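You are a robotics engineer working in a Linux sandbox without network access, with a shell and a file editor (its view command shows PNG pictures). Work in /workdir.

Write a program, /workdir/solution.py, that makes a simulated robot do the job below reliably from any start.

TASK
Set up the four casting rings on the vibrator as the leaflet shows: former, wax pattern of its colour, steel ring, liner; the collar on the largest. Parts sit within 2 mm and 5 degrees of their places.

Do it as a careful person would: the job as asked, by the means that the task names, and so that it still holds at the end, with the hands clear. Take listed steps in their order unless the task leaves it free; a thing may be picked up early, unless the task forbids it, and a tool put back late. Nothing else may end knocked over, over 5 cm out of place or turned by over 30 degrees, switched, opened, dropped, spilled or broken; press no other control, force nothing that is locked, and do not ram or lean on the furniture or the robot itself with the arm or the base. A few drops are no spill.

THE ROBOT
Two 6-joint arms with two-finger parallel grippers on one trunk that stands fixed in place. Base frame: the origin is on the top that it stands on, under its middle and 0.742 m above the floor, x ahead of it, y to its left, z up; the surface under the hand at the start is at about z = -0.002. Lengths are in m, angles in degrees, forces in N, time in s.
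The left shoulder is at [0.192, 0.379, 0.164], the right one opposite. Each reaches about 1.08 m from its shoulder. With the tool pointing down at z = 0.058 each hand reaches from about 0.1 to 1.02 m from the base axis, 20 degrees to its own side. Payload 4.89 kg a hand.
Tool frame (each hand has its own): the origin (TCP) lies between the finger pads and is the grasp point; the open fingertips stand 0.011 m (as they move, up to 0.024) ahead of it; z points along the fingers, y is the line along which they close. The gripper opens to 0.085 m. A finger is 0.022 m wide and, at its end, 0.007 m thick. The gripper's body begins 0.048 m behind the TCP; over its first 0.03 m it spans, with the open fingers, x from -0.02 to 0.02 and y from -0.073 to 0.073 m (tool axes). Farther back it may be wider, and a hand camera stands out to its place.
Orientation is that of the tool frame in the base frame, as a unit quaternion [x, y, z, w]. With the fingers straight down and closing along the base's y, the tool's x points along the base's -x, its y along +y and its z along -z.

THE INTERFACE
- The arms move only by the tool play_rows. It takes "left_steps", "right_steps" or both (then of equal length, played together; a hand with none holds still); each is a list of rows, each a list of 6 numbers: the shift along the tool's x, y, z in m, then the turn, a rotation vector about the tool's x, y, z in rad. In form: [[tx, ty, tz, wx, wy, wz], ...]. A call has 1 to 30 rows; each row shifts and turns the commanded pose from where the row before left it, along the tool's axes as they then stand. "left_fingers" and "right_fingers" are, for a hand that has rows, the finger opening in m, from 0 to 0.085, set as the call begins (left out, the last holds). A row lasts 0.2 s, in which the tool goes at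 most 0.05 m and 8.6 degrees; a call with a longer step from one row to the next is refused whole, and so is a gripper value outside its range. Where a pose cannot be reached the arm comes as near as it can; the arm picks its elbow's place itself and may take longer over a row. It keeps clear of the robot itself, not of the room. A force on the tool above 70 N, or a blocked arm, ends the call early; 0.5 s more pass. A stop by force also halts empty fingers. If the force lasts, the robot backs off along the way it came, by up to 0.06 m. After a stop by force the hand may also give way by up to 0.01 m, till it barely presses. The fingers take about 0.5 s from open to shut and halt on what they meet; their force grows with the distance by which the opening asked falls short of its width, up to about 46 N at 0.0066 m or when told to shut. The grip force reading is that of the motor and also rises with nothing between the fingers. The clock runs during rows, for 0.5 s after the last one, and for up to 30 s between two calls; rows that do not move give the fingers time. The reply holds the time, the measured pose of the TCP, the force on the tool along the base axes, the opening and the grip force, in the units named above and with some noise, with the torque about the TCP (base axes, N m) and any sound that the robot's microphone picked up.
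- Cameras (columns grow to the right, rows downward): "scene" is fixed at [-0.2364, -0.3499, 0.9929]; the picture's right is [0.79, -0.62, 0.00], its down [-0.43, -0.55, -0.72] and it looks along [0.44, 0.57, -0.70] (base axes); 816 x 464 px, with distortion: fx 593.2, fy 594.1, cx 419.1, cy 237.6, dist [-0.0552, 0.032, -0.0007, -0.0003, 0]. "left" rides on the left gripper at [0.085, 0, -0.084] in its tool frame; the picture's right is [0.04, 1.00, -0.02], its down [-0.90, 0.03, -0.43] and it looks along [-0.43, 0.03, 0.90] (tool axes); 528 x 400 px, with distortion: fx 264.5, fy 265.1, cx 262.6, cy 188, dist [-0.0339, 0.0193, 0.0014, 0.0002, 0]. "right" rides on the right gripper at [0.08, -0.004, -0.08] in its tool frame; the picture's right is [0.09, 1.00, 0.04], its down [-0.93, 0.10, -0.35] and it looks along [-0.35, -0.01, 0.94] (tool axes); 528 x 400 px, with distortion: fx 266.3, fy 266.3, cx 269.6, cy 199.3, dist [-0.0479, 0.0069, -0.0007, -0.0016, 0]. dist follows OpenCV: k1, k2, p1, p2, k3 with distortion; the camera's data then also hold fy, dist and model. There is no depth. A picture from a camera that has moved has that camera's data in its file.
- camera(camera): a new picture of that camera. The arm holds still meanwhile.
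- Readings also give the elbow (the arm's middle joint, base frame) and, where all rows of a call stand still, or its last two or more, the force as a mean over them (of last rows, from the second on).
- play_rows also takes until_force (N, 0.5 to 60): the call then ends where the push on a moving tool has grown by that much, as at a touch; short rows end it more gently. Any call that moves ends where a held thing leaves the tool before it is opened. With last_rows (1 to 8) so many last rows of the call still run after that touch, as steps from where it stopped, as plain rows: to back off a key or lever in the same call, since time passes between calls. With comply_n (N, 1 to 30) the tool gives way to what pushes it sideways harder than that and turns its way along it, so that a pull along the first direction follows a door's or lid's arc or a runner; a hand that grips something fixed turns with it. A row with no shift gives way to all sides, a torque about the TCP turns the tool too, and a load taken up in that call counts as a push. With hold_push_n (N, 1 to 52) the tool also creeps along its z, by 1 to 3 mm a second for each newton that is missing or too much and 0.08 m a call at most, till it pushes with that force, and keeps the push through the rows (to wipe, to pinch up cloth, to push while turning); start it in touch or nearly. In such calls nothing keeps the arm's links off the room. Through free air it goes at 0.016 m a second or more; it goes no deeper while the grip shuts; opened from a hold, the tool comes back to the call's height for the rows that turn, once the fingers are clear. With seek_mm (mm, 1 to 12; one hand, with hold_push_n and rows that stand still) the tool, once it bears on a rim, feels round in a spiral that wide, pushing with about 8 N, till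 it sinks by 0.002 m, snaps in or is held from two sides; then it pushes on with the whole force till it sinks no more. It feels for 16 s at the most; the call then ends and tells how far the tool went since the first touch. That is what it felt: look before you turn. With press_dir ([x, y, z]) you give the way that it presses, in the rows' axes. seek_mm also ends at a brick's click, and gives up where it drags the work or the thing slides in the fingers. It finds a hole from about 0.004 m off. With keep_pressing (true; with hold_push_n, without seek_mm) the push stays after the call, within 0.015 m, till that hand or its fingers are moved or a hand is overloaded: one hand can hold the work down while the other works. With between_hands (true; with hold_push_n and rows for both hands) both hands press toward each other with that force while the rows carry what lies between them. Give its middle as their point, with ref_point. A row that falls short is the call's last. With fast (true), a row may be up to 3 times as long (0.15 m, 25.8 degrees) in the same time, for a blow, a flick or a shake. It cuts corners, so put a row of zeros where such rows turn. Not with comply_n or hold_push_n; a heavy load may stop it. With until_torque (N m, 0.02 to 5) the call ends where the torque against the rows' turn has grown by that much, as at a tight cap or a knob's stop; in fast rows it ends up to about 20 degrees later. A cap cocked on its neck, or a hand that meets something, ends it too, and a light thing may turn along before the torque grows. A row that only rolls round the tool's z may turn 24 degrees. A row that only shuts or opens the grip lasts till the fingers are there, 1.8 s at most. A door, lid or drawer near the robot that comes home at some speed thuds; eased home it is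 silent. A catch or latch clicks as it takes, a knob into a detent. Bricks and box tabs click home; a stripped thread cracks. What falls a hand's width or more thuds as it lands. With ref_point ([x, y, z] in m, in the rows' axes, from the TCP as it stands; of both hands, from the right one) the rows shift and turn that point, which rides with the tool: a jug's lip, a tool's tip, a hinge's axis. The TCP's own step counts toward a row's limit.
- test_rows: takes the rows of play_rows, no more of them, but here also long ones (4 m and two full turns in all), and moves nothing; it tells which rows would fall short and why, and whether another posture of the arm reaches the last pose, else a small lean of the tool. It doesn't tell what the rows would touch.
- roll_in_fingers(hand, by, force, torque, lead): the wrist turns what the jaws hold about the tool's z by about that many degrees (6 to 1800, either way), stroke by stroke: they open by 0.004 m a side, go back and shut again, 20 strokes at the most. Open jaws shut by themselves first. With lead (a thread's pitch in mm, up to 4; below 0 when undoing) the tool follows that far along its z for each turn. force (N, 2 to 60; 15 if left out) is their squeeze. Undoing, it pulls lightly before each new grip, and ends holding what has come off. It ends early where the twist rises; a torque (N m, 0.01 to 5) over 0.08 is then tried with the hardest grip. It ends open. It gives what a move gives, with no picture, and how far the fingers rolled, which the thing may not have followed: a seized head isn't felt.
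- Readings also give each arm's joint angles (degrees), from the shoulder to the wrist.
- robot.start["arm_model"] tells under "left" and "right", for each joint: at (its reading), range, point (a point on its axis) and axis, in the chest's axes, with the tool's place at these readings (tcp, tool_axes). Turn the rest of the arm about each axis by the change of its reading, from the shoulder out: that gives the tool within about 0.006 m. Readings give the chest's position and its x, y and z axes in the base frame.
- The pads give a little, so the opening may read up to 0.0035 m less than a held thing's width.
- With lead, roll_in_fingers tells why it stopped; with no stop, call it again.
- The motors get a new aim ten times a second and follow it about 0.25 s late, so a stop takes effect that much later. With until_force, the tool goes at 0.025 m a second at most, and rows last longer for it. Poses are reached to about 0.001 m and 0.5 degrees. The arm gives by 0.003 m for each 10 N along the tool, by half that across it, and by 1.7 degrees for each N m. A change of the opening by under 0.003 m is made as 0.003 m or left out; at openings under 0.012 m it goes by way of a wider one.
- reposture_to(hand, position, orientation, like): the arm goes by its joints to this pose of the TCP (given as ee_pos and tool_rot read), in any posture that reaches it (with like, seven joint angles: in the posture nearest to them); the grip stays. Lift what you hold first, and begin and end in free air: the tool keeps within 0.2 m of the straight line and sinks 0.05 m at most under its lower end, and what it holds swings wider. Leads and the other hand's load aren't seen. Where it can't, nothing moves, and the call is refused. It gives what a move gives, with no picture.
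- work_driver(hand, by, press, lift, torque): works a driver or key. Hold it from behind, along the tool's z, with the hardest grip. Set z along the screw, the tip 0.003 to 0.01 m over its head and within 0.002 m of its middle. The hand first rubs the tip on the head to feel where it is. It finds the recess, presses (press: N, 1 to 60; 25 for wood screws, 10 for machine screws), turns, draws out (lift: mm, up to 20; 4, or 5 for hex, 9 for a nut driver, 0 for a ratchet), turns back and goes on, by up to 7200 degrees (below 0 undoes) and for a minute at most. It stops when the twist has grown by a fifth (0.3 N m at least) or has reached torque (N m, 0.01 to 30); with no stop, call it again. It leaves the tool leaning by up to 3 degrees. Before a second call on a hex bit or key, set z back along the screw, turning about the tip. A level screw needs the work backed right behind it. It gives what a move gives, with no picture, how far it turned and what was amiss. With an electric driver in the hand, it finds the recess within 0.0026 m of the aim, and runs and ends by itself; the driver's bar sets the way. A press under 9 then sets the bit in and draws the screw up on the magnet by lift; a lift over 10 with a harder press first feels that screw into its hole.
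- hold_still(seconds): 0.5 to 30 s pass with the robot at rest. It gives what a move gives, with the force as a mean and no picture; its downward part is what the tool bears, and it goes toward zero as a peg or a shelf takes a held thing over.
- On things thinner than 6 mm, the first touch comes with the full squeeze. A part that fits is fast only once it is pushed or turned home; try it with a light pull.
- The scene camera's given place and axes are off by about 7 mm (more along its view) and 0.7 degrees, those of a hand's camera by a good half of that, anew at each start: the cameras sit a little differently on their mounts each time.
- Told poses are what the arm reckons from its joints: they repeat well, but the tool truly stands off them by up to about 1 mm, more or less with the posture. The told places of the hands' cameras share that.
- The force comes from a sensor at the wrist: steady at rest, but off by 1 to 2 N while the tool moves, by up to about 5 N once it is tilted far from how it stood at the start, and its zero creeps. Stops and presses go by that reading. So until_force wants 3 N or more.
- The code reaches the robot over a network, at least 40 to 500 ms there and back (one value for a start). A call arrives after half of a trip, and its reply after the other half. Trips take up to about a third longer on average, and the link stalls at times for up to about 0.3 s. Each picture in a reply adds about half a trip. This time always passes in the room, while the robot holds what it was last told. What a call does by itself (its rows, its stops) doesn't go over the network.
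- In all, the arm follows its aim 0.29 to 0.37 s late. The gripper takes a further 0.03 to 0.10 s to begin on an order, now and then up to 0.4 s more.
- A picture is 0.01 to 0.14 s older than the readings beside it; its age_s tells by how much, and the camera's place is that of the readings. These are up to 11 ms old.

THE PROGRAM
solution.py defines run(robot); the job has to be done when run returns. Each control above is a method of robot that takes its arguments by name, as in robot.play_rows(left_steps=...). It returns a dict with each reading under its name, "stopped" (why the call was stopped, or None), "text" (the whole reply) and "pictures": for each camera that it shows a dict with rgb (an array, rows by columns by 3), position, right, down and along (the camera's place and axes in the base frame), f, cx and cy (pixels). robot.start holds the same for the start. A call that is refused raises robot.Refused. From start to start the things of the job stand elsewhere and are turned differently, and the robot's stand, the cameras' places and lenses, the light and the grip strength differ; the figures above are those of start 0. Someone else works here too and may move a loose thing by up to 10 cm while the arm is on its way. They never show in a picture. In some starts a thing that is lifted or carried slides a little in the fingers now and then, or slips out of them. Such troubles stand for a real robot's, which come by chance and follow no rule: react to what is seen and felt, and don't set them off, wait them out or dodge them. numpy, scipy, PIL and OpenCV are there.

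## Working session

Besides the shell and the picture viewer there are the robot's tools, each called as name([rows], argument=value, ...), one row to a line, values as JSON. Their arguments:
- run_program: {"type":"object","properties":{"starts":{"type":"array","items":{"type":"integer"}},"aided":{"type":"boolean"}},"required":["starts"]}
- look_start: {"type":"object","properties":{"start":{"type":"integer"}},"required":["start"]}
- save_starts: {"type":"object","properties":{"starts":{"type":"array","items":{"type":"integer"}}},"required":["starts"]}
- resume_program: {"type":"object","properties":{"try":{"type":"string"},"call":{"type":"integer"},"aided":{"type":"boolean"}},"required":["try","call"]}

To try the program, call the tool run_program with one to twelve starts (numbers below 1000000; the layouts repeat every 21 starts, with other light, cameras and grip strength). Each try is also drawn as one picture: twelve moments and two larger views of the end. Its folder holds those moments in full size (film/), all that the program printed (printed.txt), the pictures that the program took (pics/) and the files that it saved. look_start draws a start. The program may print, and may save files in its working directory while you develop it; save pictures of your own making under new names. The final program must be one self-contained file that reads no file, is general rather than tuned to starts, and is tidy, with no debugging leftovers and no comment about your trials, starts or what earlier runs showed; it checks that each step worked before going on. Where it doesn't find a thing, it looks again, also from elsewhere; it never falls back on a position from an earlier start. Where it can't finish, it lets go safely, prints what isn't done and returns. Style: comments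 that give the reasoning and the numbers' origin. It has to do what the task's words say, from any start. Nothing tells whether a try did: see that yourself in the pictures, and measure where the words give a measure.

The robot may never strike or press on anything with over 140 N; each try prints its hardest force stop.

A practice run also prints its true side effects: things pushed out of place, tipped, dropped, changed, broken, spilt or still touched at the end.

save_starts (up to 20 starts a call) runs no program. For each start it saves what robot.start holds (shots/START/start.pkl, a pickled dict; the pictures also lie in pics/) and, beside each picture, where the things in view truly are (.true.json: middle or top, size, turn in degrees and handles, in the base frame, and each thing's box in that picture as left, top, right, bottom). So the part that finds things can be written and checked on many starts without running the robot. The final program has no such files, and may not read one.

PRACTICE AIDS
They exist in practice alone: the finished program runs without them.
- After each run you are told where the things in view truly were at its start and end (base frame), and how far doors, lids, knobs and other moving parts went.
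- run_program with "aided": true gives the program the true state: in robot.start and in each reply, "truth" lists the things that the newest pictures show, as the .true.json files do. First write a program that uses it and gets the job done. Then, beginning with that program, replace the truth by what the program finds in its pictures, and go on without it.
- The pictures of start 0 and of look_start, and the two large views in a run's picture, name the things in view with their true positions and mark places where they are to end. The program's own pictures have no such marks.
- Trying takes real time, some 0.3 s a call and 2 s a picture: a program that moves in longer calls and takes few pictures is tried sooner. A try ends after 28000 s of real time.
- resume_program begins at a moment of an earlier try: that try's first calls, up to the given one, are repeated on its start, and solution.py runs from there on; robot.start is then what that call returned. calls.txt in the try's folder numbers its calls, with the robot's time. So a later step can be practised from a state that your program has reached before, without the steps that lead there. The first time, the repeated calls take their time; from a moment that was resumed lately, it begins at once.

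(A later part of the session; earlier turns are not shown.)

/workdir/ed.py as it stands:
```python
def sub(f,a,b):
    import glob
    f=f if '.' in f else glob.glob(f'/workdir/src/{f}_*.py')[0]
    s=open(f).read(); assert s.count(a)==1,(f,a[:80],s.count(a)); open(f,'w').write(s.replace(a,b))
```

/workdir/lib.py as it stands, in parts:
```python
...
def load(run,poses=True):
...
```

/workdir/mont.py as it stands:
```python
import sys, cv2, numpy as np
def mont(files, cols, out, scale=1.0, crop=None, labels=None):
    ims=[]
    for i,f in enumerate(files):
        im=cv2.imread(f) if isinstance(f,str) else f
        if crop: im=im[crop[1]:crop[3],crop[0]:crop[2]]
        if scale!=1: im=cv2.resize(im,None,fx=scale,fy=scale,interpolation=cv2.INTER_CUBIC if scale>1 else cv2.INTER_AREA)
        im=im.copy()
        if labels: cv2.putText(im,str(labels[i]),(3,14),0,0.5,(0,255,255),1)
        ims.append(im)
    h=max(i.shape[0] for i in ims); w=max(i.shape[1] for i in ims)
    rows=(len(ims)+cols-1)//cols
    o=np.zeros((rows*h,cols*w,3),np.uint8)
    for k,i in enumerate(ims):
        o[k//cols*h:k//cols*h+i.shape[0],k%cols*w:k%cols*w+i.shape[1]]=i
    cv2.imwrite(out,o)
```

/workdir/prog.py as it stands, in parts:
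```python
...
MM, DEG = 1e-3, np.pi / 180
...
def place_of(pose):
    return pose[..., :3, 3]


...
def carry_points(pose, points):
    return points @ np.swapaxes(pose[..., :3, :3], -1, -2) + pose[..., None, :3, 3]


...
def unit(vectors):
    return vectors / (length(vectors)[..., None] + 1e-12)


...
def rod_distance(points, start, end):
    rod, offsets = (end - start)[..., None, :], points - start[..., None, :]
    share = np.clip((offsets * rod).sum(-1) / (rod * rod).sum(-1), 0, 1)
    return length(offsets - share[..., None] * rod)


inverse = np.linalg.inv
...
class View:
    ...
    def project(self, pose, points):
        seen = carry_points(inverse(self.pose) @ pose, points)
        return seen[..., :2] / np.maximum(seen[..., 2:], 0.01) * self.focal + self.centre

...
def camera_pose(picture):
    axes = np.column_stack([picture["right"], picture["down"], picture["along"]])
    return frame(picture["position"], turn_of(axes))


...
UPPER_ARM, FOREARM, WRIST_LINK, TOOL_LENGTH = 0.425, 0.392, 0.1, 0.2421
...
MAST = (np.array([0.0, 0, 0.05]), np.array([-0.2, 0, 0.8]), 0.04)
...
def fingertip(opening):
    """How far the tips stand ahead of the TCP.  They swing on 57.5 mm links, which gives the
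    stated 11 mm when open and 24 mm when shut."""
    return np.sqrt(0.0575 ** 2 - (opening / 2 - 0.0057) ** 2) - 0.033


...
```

View /workdir/tmp/m.png

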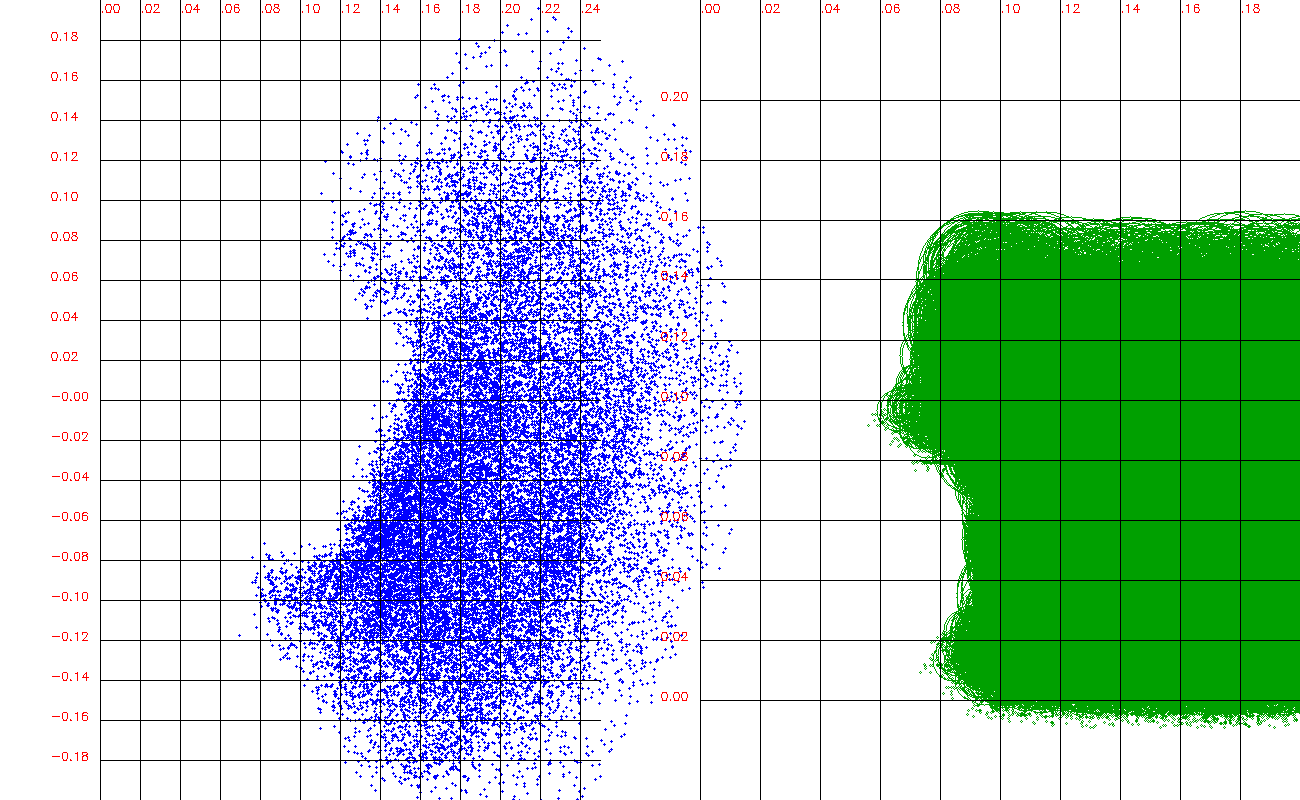

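```bash
cd /workdir && export OMP_NUM_THREADS=1 && python - <<'E'
from lib import *
ims=[]
for st in (5,6,2):
    D,b,arms,view=load(f'012_start{st}')
    c=[]
    for k in range(len(D['shots'])):
        i,h,o,last=D['shots'][k]; cp=camera_pose(o['pictures'][h]); q=carry_points(inverse(cp),np.array([[.15,.38,0]]))[0]
        if q[2]>0: c.append((np.hypot(q[0],q[1]*1.5)/q[2]+q[2],k))
    for _,k in sorted(c)[:2]:
        v=view(k); im=v.rgb[...,::-1].astype(np.uint8).copy()
        for half,col in ((.08,(0,255,0)),(.1,(0,0,255))):
            pts=v.project(np.eye(4),np.array([[.06+half*x,.42+half*y,0] for x,y in ((1,1),(1,-1),(-1,-1),(-1,1))]))
            cv2.polylines(im,[pts.round().astype(np.int32)],True,col,1)
        ims.append(im)
    print(st,b.table)
mont(ims,3,'tmp/m.png')
E
```

```text
5 -0.00678802927164024
6 -0.004911844325583951
2 -0.006922791864142305
```

View /workdir/tmp/m.png

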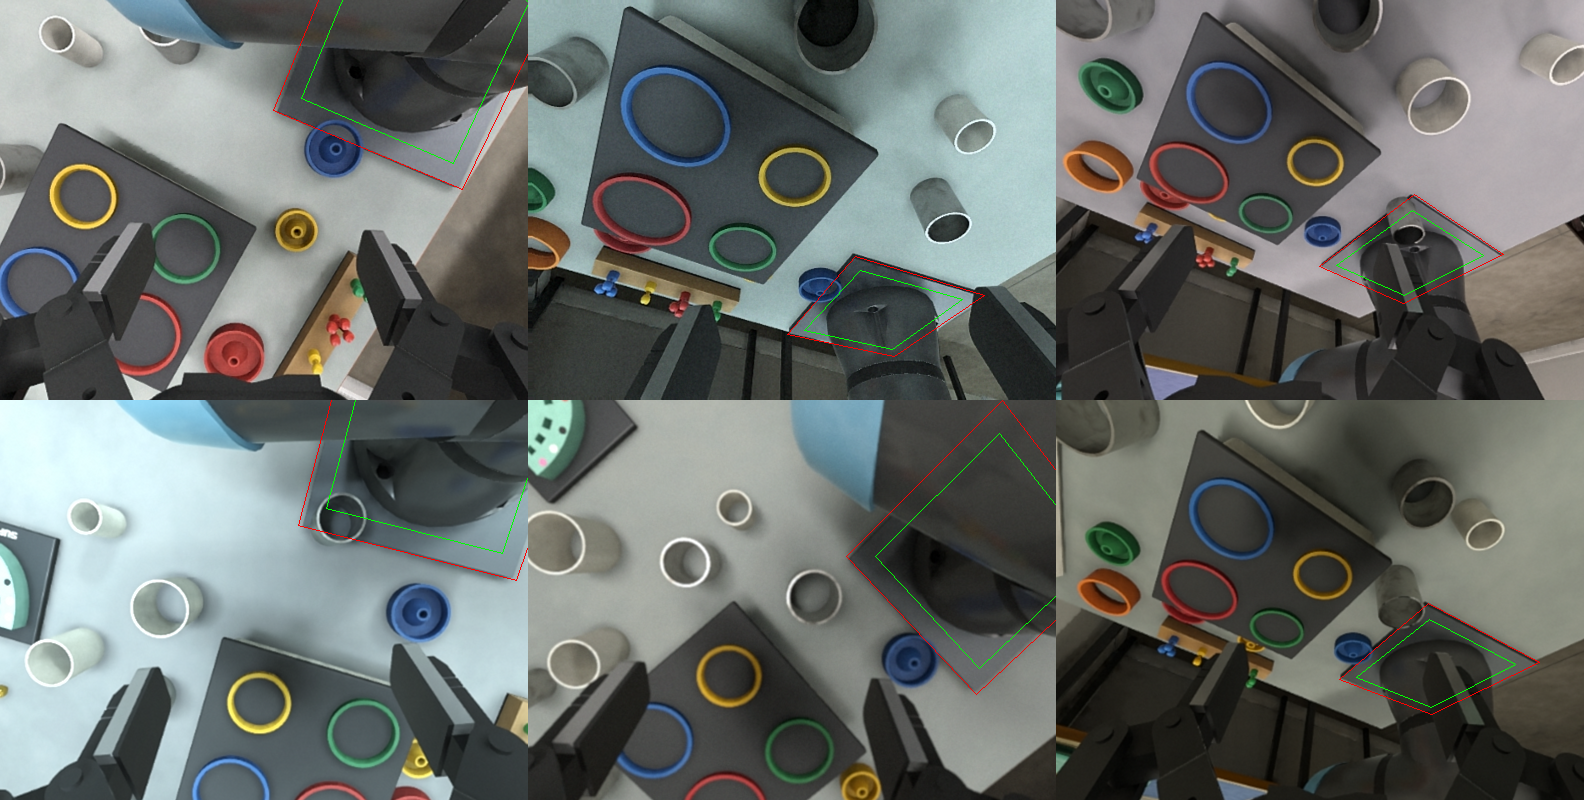

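```bash
cd /workdir && export OMP_NUM_THREADS=1 && cat > t10.py <<'E'
from lib import *
A=pickle.load(open('tmp/A.pkl','rb'))
P0=dict(f1y=7,f1z=10,f1r=12, f2y=17,f2z=48,f2r=18, ky=35,kc=.3,kz=-68,kr=22, b1x=0,b1z=-110,b1r=45, cx=85,cz=-90,cr=25, w1=40,w2=40,w3=40,w3len=90,w3ext=20,
 basez=-120,baser=75,basetop=-90,footr=60,foottop=20,footbot=-100,shlen=20,shr=60,upr=50,m_own=25,m_oth=25,mast=60,m_link=10)
keys=list(P0)
def gaps(p,A):
    g={k:v*MM for k,v in p.items()}; o=A['o']; tip=fingertip(o); z=0*o
    B=[(z,s*(o/2+g['f1y']),tip-g['f1z'],z+g['f1r']) for s in (-1,1)]+[(z,s*(o/2+g['f2y']),tip-g['f2z'],z+g['f2r']) for s in (-1,1)]+[(z,s*(o*p['kc']+g['ky']),z+g['kz'],z+g['kr']) for s in (-1,1)]
    B+=[(z+g['b1x'],z,z+g['b1z'],z+g['b1r']),(z+g['cx'],z,z+g['cz'],z+g['cr'])]
    B+=[(z,z,z-TOOL_LENGTH+t,z+g['w3']+g['m_link']) for t in np.linspace(-g['w3ext'],g['w3len'],4)]
    B=np.array(B).transpose(2,0,1); pts=np.einsum('nij,nkj->nki',A['P'][:,:3,:3],B[...,:3])+A['P'][:,None,:3,3]; r=B[...,3]
    for i,n,c in ((5,'w1',4),(6,'w2',4),(4,'w1',12)):
        sh=np.linspace(0,1,c)[None,:,None]
        a,b=A['rods'][:,i,0],A['rods'][:,i,1]; pts=np.concatenate([pts,a[:,None]+(b-a)[:,None]*sh],1); r=np.concatenate([r,np.full((len(o),c),g[n]+g['m_link'])],1)
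    s=A['body'][:,1,0]; root=A['body'][:,2,0]; inw=unit(root-s); m=np.where(A['right'],g['m_oth'],g['m_own'])[:,None]
    G=[rod_distance(pts,s+g['basez']*Z,s+g['basetop']*Z)-g['baser']-g['m_own'], rod_distance(pts,MAST[0],MAST[1])-g['mast'], rod_distance(pts,s+g['footbot']*Z,s+g['foottop']*Z)-g['footr']-m,
       rod_distance(pts,s,root+g['shlen']*inw)-g['shr']-m, rod_distance(pts,root,A['body'][:,2,1])-g['upr']-m]
    G=np.stack(G,1)-r[:,None]; G[~A['right'],2:,-12:]=1
    return G
x0=np.array([P0[k] for k in keys],float)
def res(x):
    G=gaps(dict(zip(keys,x)),A).min(2)/MM; a,b=G[:,:2].min(1),G[:,2:].min(1)
    return np.where(~A['right'],np.minimum(a,b),np.where(A['oa'],b,a)),np.minimum(np.where(A['oa'],a,b),0)*A['right']
f=lambda x:np.concatenate([*res(x),(x-x0)*.3])
x=least_squares(f,x0,loss='soft_l1',f_scale=3,max_nfev=40).x; p=dict(zip(keys,x)); print({k:round(float(v),1) for k,v in p.items()})
G=gaps(p,A)/MM; e=G.min((1,2)); i,j=np.unravel_index(G.reshape(len(G),-1).argmin(1),G.shape[1:])
mn=['f1']*2+['f2']*2+['k']*2+['b1','cam']+['w3']*4+['w1']*4+['w2']*4+['fore']*12
import collections; st=collections.defaultdict(list)
for n in range(len(e)): st[int(A['right'][n]),int(A['oa'][n]),['base','mast','foot','sh','up'][i[n]],mn[j[n]]].append(e[n])
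for k,v in sorted(st.items()):
    if len(v)>8: print(k,len(v),np.percentile(v,[0,10,50,90,100]).round())
print(np.percentile(e,[0,1,10,50,90,99,100]).round(1))
for o in (.02,.06): print(o,np.percentile(e[(A['o']==o)&(j<6)],[0,1,10,50,90,99,100]).round(1))
E
python t10.py
```

```text
{'f1y': 2.7, 'f1z': 18.1, 'f1r': 9.7, 'f2y': 16.8, 'f2z': 49.2, 'f2r': 15.6, 'ky': 38.1, 'kc': 0.1, 'kz': -68.9, 'kr': 26.5, 'b1x': -11.7, 'b1z': -101.5, 'b1r': 46.8, 'cx': 78.3, 'cz': -103.1, 'cr': 19.5, 'w1': 51.4, 'w2': 35.9, 'w3': 28.2, 'w3len': 94.0, 'w3ext': 20.4, 'basez': -118.6, 'baser': 75.5, 'basetop': -118.6, 'footr': 55.2, 'foottop': 19.9, 'footbot': -100.4, 'shlen': 16.0, 'shr': 58.0, 'upr': 54.5, 'm_own': 26.8, 'm_oth': 21.5, 'mast': 53.5, 'm_link': 5.6}
(0, 0, 'base', 'f1') 234 [-13.  -7.   1.  11.  15.]
(0, 0, 'base', 'f2') 44 [-6. -5.  0.  4.  6.]
(0, 0, 'foot', 'w1') 359 [-2. -1. -0.  1. 18.]
(0, 0, 'sh', 'b1') 107 [-9. -5.  2.  5.  7.]
(0, 0, 'sh', 'cam') 332 [-22. -13.  -1.   3.   9.]
(0, 0, 'sh', 'f2') 61 [-9. -6.  4.  7.  9.]
(0, 0, 'sh', 'k') 309 [-18. -10.   1.   5.   8.]
(0, 0, 'up', 'w2') 182 [-5. -2.  0.  1.  3.]
(1, 0, 'base', 'b1') 26 [-11.  -7.   2.  27.  39.]
(1, 0, 'base', 'cam') 52 [-11.  -5.   1.  26.  38.]
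(1, 0, 'base', 'f1') 410 [-15.  -7.   1.   9.  15.]
(1, 0, 'base', 'f2') 454 [-13.  -7.  -1.   5.  16.]
(1, 0, 'base', 'k') 496 [-17.  -7.   1.   7.  49.]
(1, 0, 'foot', 'w1') 15 [25. 26. 31. 36. 42.]
(1, 0, 'foot', 'w2') 16 [-8. -1. 18. 28. 35.]
(1, 0, 'sh', 'b1') 19 [-5. -2. 19. 38. 50.]
(1, 0, 'sh', 'cam') 20 [-9. -4.  7. 26. 40.]
(1, 0, 'sh', 'k') 26 [-14.  -9.  10.  40.  45.]
(1, 0, 'up', 'w2') 13 [21. 26. 36. 47. 48.]
(1, 1, 'base', 'b1') 78 [-14.  -6.  -2.   1.   9.]
(1, 1, 'base', 'cam') 37 [-23. -17. -10.  -2.  -1.]
(1, 1, 'base', 'f1') 127 [-19. -15.  -4.   3.  10.]
(1, 1, 'base', 'f2') 33 [-11.  -7.  -3.   1.   3.]
(1, 1, 'base', 'k') 46 [-14. -10.  -2.   2.   5.]
(1, 1, 'foot', 'b1') 53 [-9. -7. -3.  4.  9.]
(1, 1, 'foot', 'cam') 116 [-13.  -6.   2.   6.  12.]
(1, 1, 'foot', 'k') 11 [-2. -2.  1.  4.  6.]
(1, 1, 'foot', 'w2') 10 [-5. -4. -2.  1.  4.]
(1, 1, 'foot', 'w3') 16 [-7. -6. -1.  6.  8.]
(1, 1, 'sh', 'b1') 104 [-12.  -6.  -1.   4.   9.]
(1, 1, 'sh', 'cam') 229 [-15.  -5.   2.   6.  12.]
(1, 1, 'sh', 'f2') 15 [-12.  -6.  -0.   4.   5.]
(1, 1, 'sh', 'k') 266 [-16.  -6.  -1.   3.  10.]
[-23.3 -15.5  -7.2   0.1   6.2  31.6  50.2]
0.02 [-17.6 -13.7  -6.2   0.2   6.3  22.   48.6]
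0.06 [-19.3 -15.   -8.1   0.2   6.7  25.3  44.6]
```

```bash
cd /workdir && export OMP_NUM_THREADS=1 && cat >> t10.py <<'E'
bad=(e>16)&A['right']&~A['oa']; print(bad.sum())
s=np.array([.06,.42,0])
for n in np.flatnonzero(bad)[:14]:
    P=A['P'][n]; print(round(e[n]),(place_of(P)*1000).round(),'z',P[:3,2].round(2),'elbow',(A['rods'][n,4,0]*1000).round(),'cuff',(A['rods'][n,4,1]*1000).round(),'knee',(A['rods'][n,5,1]*1000).round(),'wrist',(A['rods'][n,6,1]*1000).round())
sel=(i==0)&(j<2)&~A['oa']
for z in (.025,.055,.1):
    q=sel&(abs(A['P'][:,2,3]-z)<.001); 
    if q.any(): print(z,q.sum(),np.percentile(e[q],[0,10,50,90,100]).round())
E
python t10.py | tail -18
```

```text
124
26 [268. 449.  25.] z [ 0.2   0.11 -0.97] elbow [180. -64. 363.] cuff [306. 287. 244.] knee [187. 330. 244.] wrist [220. 423. 261.]
48 [271. 427.  25.] z [ 0.09 -0.1  -0.99] elbow [194. -51. 327.] cuff [332. 312. 271.] knee [214. 357. 271.] wrist [249. 450. 265.]
45 [241. 323. 100.] z [-0.03 -0.49 -0.87] elbow [195. -49. 322.] cuff [336. 315. 358.] knee [217. 361. 358.] wrist [249. 443. 310.]
39 [251. 331.  25.] z [ 0.13 -0.39 -0.91] elbow [178. -66. 368.] cuff [306. 294. 279.] knee [186. 336. 279.] wrist [218. 425. 246.]
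34 [173. 229.  55.] z [-0.19 -0.73 -0.66] elbow [183. -62. 358.] cuff [315. 300. 289.] knee [195. 344. 289.] wrist [218. 406. 214.]
36 [251. 458.  25.] z [ 0.07  0.09 -0.99] elbow [187. -57. 346.] cuff [319. 300. 255.] knee [200. 344. 255.] wrist [235. 438. 266.]
44 [251. 316.  55.] z [ 0.08 -0.49 -0.87] elbow [186. -59. 351.] cuff [321. 306. 310.] knee [202. 350. 310.] wrist [233. 434. 265.]
40 [205. 277. 100.] z [-0.14 -0.63 -0.76] elbow [192. -53. 333.] cuff [331. 313. 349.] knee [212. 358. 349.] wrist [239. 430. 285.]
26 [244. 475.  25.] z [ 0.02  0.15 -0.99] elbow [189. -55. 340.] cuff [323. 302. 250.] knee [204. 346. 250.] wrist [239. 439. 264.]
32 [258. 405. 100.] z [ 0.11 -0.15 -0.98] elbow [182. -62. 359.] cuff [316. 306. 348.] knee [197. 349. 348.] wrist [231. 443. 338.]
30 [264. 475.  55.] z [ 0.14  0.17 -0.98] elbow [184. -61. 354.] cuff [316. 299. 271.] knee [197. 343. 271.] wrist [230. 435. 291.]
26 [275. 476.  55.] z [ 0.38  0.42 -0.83] elbow [168. -74. 386.] cuff [278. 254. 203.] knee [157. 295. 203.] wrist [184. 375. 256.]
22 [232. 343.  25.] z [ 0.16 -0.29 -0.95] elbow [166. -76. 390.] cuff [284. 280. 277.] knee [163. 320. 277.] wrist [194. 412. 254.]
22 [232. 340.  25.] z [ 0.03 -0.37 -0.93] elbow [182. -63. 361.] cuff [313. 298. 284.] knee [193. 341. 284.] wrist [225. 430. 250.]
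0.025 336 [-14.  -8.  -2.   3.  10.]
0.055 222 [-8.  0.  7. 12. 15.]
0.1 86 [-15.  -9.   2.   7.  12.]
```

```bash
cd /workdir && export OMP_NUM_THREADS=1 && cat > t10.py <<'E'
from lib import *
A=pickle.load(open('tmp/A.pkl','rb'))
P0=dict(f1y=4,f1z=4,f1r=4,f1x=8, f2x=8,f2y=17,f2z=48,f2r=14, kx=5,ky=35,kc=.3,kz=-68,kr=20, b1x=0,b1z=-110,b1r=45,b2x=-30,b2z=-110,b2r=25, cx=85,cy=10,cz=-90,cr=20, w1=40,w2=40,w3=40,w3len=90,w3ext=20,
 basez=-120,baser=75,basetop=-90,footr=60,foottop=20,footbot=-100,shlen=20,shr=60,upr=50,m=20,mast=40,el=55,elext=0)
keys=list(P0)
mn=['f1']*4+['f2']*4+['k']*4+['b1','b2','cam','cam']+['w3']*4+['w1']*4+['w2']*4+['el']*2
def gaps(p,A):
    g={k:v*MM for k,v in p.items()}; o=A['o']; tip=fingertip(o); z=0*o; SS=list(itertools.product((-1,1),repeat=2))
    B=[(z+t*g[f+'x'],s*(o/2+g[f+'y']),tip-g[f+'z'],z+g[f+'r']) for f in ('f1','f2') for s,t in SS]+[(z+t*g['kx'],s*(o*p['kc']+g['ky']),z+g['kz'],z+g['kr']) for s,t in SS]
    B+=[(z+g[f+'x'],z,z+g[f+'z'],z+g[f+'r']) for f in ('b1','b2')]+[(z+g['cx'],z+s*g['cy'],z+g['cz'],z+g['cr']) for s in (-1,1)]
    B+=[(z,z,z-TOOL_LENGTH+t,z+g['w3']) for t in np.linspace(-g['w3ext'],g['w3len'],4)]
    B=np.array(B).transpose(2,0,1); pts=np.einsum('nij,nkj->nki',A['P'][:,:3,:3],B[...,:3])+A['P'][:,None,:3,3]; r=B[...,3]
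    for i,n,c in ((5,'w1',4),(6,'w2',4),(3,'el',2)):
        sh=np.linspace(-g['elext']/.131 if i==3 else 0,1,c)[None,:,None]
        a,b=A['rods'][:,i,0],A['rods'][:,i,1]; pts=np.concatenate([pts,a[:,None]+(b-a)[:,None]*sh],1); r=np.concatenate([r,np.full((len(o),c),g[n])],1)
    s=A['body'][:,1,0]; root=A['body'][:,2,0]; inw=unit(root-s)
    G=[rod_distance(pts,s+g['basez']*Z,s+g['basetop']*Z)-g['baser'], rod_distance(pts,MAST[0],MAST[1])-g['mast'], rod_distance(pts,s+g['footbot']*Z,s+g['foottop']*Z)-g['footr'],
       rod_distance(pts,s,root+g['shlen']*inw)-g['shr'], rod_distance(pts,root,A['body'][:,2,1])-g['upr']]
    G=np.stack(G,1)-r[:,None]-g['m']; G[:,2:,-2:]=1
    return G
x0=np.array([P0[k] for k in keys],float)
def res(x):
    G=gaps(dict(zip(keys,x)),A).min(2)/MM; a,b=G[:,:2].min(1),G[:,2:].min(1)
    return np.where(~A['right'],np.minimum(a,b),np.where(A['oa'],b,a)),np.minimum(np.where(A['oa'],a,b),0)*A['right']
f=lambda x:np.concatenate([*res(x),(x-x0)*.3])
x=least_squares(f,x0,loss='soft_l1',f_scale=3,max_nfev=40).x; p=dict(zip(keys,x)); print({k:round(float(v),1) for k,v in p.items()})
G=gaps(p,A)/MM; e=G.min((1,2)); i,j=np.unravel_index(G.reshape(len(G),-1).argmin(1),G.shape[1:])
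import collections; st=collections.defaultdict(list)
for n in range(len(e)): st[int(A['right'][n]),int(A['oa'][n]),['base','mast','foot','sh','up'][i[n]],mn[j[n]]].append(e[n])
for k,v in sorted(st.items()):
    if len(v)>25: print(k,len(v),np.percentile(v,[0,10,50,90,100]).round())
print(np.percentile(e,[0,1,10,50,90,99,100]).round(1))
E
python t10.py
```

```text
{'f1y': 2.5, 'f1z': 9.0, 'f1r': 0.7, 'f1x': 12.7, 'f2x': 2.4, 'f2y': 19.2, 'f2z': 43.6, 'f2r': 15.4, 'kx': 0.8, 'ky': 41.7, 'kc': 0.1, 'kz': -67.5, 'kr': 25.4, 'b1x': 0.6, 'b1z': -110.0, 'b1r': 44.8, 'b2x': -32.0, 'b2z': -104.4, 'b2r': 31.4, 'cx': 84.7, 'cy': 3.2, 'cz': -99.9, 'cr': 14.5, 'w1': 40.3, 'w2': 38.6, 'w3': 38.5, 'w3len': 90.1, 'w3ext': 20.1, 'basez': -115.5, 'baser': 74.9, 'basetop': -115.5, 'footr': 52.4, 'foottop': 20.9, 'footbot': -100.0, 'shlen': 20.0, 'shr': 53.5, 'upr': 64.0, 'm': 22.3, 'mast': 42.6, 'el': 55.6, 'elext': 11.4}
(0, 0, 'base', 'f1') 228 [-12.  -6.   2.  11.  14.]
(0, 0, 'base', 'f2') 79 [-8. -4.  2.  7. 13.]
(0, 0, 'mast', 'el') 42 [-37. -35. -19.  -8.  -2.]
(0, 0, 'sh', 'cam') 86 [-16. -11.  -4.   2.   8.]
(0, 0, 'sh', 'k') 73 [-12.  -9.  -3.   3.   7.]
(0, 0, 'up', 'b2') 100 [-5. -2.  1.  4.  6.]
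(0, 0, 'up', 'cam') 195 [-6. -3. -0.  2.  7.]
(0, 0, 'up', 'f2') 51 [-3. -1.  1.  4.  8.]
(0, 0, 'up', 'k') 249 [-5. -3. -0.  3.  9.]
(0, 0, 'up', 'w2') 512 [-8. -2. -0.  3.  7.]
(1, 0, 'base', 'f1') 345 [-14.  -6.   1.  10.  14.]
(1, 0, 'base', 'f2') 503 [-14.  -7.  -0.   5.  11.]
(1, 0, 'base', 'k') 423 [-16.  -6.   1.   5.   8.]
(1, 0, 'mast', 'el') 227 [-27.  -7.   3.  10.  12.]
(1, 1, 'base', 'cam') 33 [-22. -17. -10.  -2.   0.]
(1, 1, 'base', 'f1') 110 [-18. -13.  -5.   1.  11.]
(1, 1, 'base', 'f2') 37 [-12.  -7.  -3.   3.   5.]
(1, 1, 'base', 'k') 39 [-14.  -8.  -2.   2.   4.]
(1, 1, 'foot', 'b2') 113 [-8. -5. -2.  2.  9.]
(1, 1, 'foot', 'cam') 178 [-12.  -4.   3.   6.  12.]
(1, 1, 'foot', 'f2') 30 [-2. -1.  1.  3.  4.]
(1, 1, 'foot', 'k') 34 [-4. -3.  1.  5.  6.]
(1, 1, 'foot', 'w3') 26 [-10.  -9.  -5.  -0.   3.]
(1, 1, 'mast', 'el') 61 [-18.  -8.  -3.   2.   6.]
(1, 1, 'sh', 'b2') 50 [-5. -4. -1.  3. 10.]
(1, 1, 'sh', 'cam') 141 [-13.  -6.   3.   7.  14.]
(1, 1, 'sh', 'k') 234 [-16.  -5.   0.   4.   9.]
(1, 1, 'up', 'cam') 31 [-6. -5. -3. -1.  0.]
[-37.4 -15.6  -6.4   0.1   5.7  11.3  13.8]
```

```bash
cd /workdir && export OMP_NUM_THREADS=1 && python - <<'E'
from ed import sub
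sub('t10.py',"    return G\n","    gaps.pts,gaps.r=pts,r\n    return G\n")
E
cat >> t10.py <<'E'
q=gaps.pts[np.arange(len(e)),j]-[.06,.42,0]; rr=gaps.r[np.arange(len(e)),j]
im=np.full((700,1500,3),255,np.uint8); half=np.arange(len(e))>len(e)*.49
for n in range(len(e)):
    if i[n]==1 or not A['right'][n]: continue
    col=(0,0,255) if A['oa'][n] else (255,0,0)
    cv2.circle(im,(int(400+np.degrees(np.arctan2(q[n,1],q[n,0]))*4),int(150+350*half[n]-e[n]*7)),1,col,-1)
    cv2.circle(im,(int(800+350*half[n]+(np.hypot(*q[n,:2])-rr[n])*2500),int(690-q[n,2]*2500)),1,col,-1)
cv2.imwrite('tmp/m.png',im)
E
python t10.py >/dev/null
```

```text
(no output)
```

View /workdir/tmp/m.png

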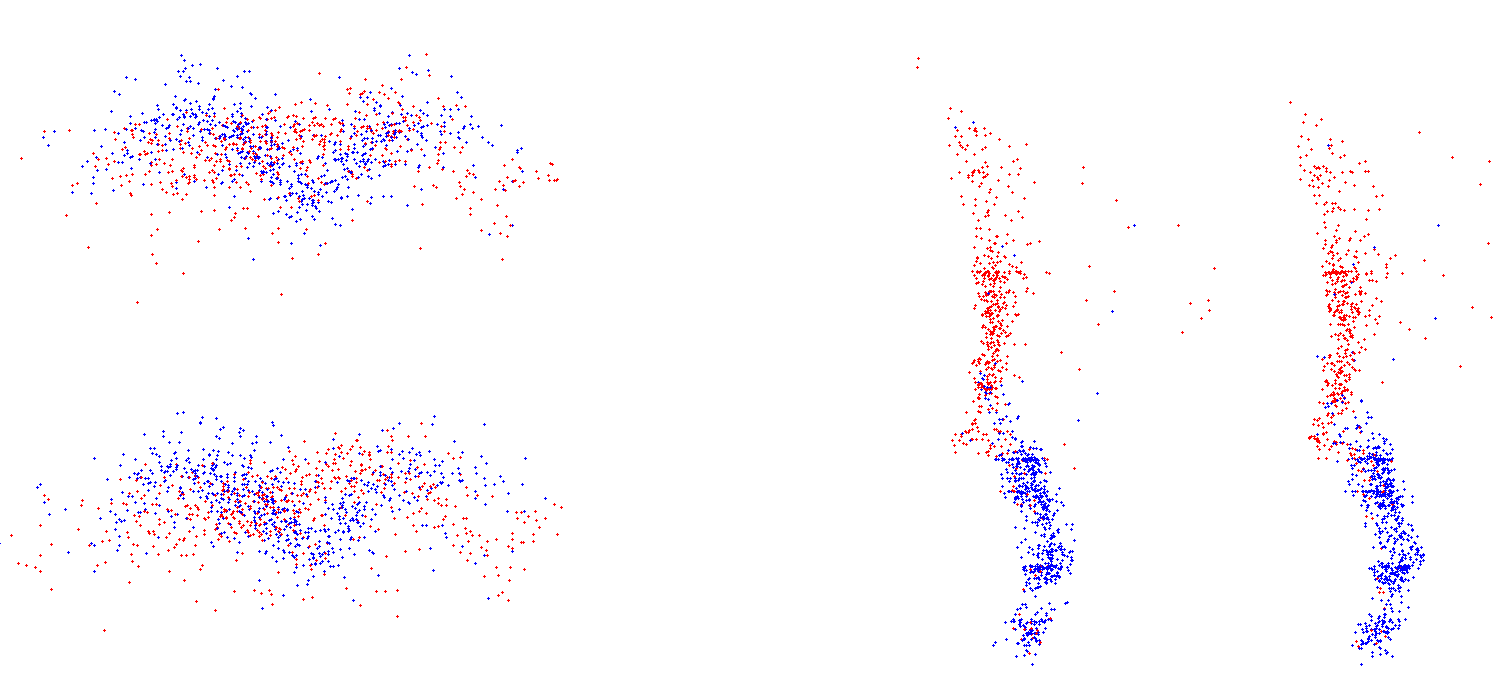

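```bash
cd /workdir && export OMP_NUM_THREADS=1 && python - <<'E'
from ed import sub
sub('t10.py',"el=55,elext=0)","el=55,elext=0,mx=0,my=0,mx2=-200,my2=0,tl=20)")
sub('t10.py',"rod_distance(pts,MAST[0],MAST[1])","rod_distance(pts,np.array([g['mx'],g['my'],.05]),np.array([g['mx2'],g['my2'],.8]))")
E
python t10.py | grep -v "'base'\|'sh'\|'up'\|'foot'," | cut -c1-900; python - <<'E'
import pickle,numpy as np
for s in range(0,21,2):
    S=pickle.load(open(f'/workdir/shots/{s}/start.pkl','rb')); print(s,np.round(S['pictures']['scene']['position'],2),S['chest position'],S['arm_model']['left']['point'][0])
E
```

```text
{'f1y': 2.8, 'f1z': 8.6, 'f1r': 0.4, 'f1x': 13.1, 'f2x': 1.9, 'f2y': 19.3, 'f2z': 43.0, 'f2r': 15.8, 'kx': 0.7, 'ky': 41.9, 'kc': 0.1, 'kz': -67.4, 'kr': 25.9, 'b1x': 0.3, 'b1z': -110.0, 'b1r': 44.6, 'b2x': -31.4, 'b2z': -103.8, 'b2r': 32.2, 'cx': 85.1, 'cy': 3.5, 'cz': -100.3, 'cr': 14.8, 'w1': 40.4, 'w2': 39.0, 'w3': 38.1, 'w3len': 90.0, 'w3ext': 20.2, 'basez': -116.1, 'baser': 75.7, 'basetop': -116.1, 'footr': 53.7, 'foottop': 21.7, 'footbot': -100.0, 'shlen': 20.0, 'shr': 52.9, 'upr': 64.7, 'm': 21.1, 'mast': 39.1, 'el': 52.6, 'elext': 9.6, 'mx': 17.0, 'my': -0.0, 'mx2': -197.6, 'my2': -0.8, 'tl': 20.0}
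(0, 0, 'mast', 'el') 35 [-33. -29. -14.  -2.   1.]
(1, 0, 'mast', 'el') 226 [-25.  -6.   2.   7.   8.]
(1, 1, 'mast', 'el') 62 [-15.  -7.  -2.   4.   7.]
[-33.1 -13.9  -6.    0.1   5.4  11.2  14. ]
0 [-0.24 -0.35  0.99] [-0.0, -0.0001, 0.1641] [0.06, 0.42, 0.0]
2 [-0.11  0.06  0.84] [-0.0002, 0.0002, 0.164] [0.06, 0.42, 0.0]
4 [-0.01  1.76  0.43] [0.0002, -0.0002, 0.164] [0.06, 0.42, 0.0]
6 [-0.    1.38  0.37] [-0.0002, -0.0001, 0.1639] [0.06, 0.42, 0.0]
8 [-0.02 -0.1   0.85] [-0.0002, 0.0001, 0.1639] [0.06, 0.42, 0.0]
10 [-0.03  1.3   0.5 ] [-0.0001, 0.0, 0.1641] [0.06, 0.42, 0.0]
12 [0.17 1.38 0.39] [-0.0001, 0.0, 0.1639] [0.06, 0.42, 0.0]
14 [-0.13  1.92  0.58] [-0.0001, -0.0, 0.1641] [0.06, 0.42, 0.0]
16 [-0.1   0.05  0.85] [0.0002, -0.0001, 0.1639] [0.06, 0.42, 0.0]
18 [0.   1.34 0.39] [-0.0001, -0.0001, 0.164] [0.06, 0.42, 0.0]
20 [0.23 1.29 0.32] [0.0001, -0.0002, 0.164] [0.06, 0.42, 0.0]
```

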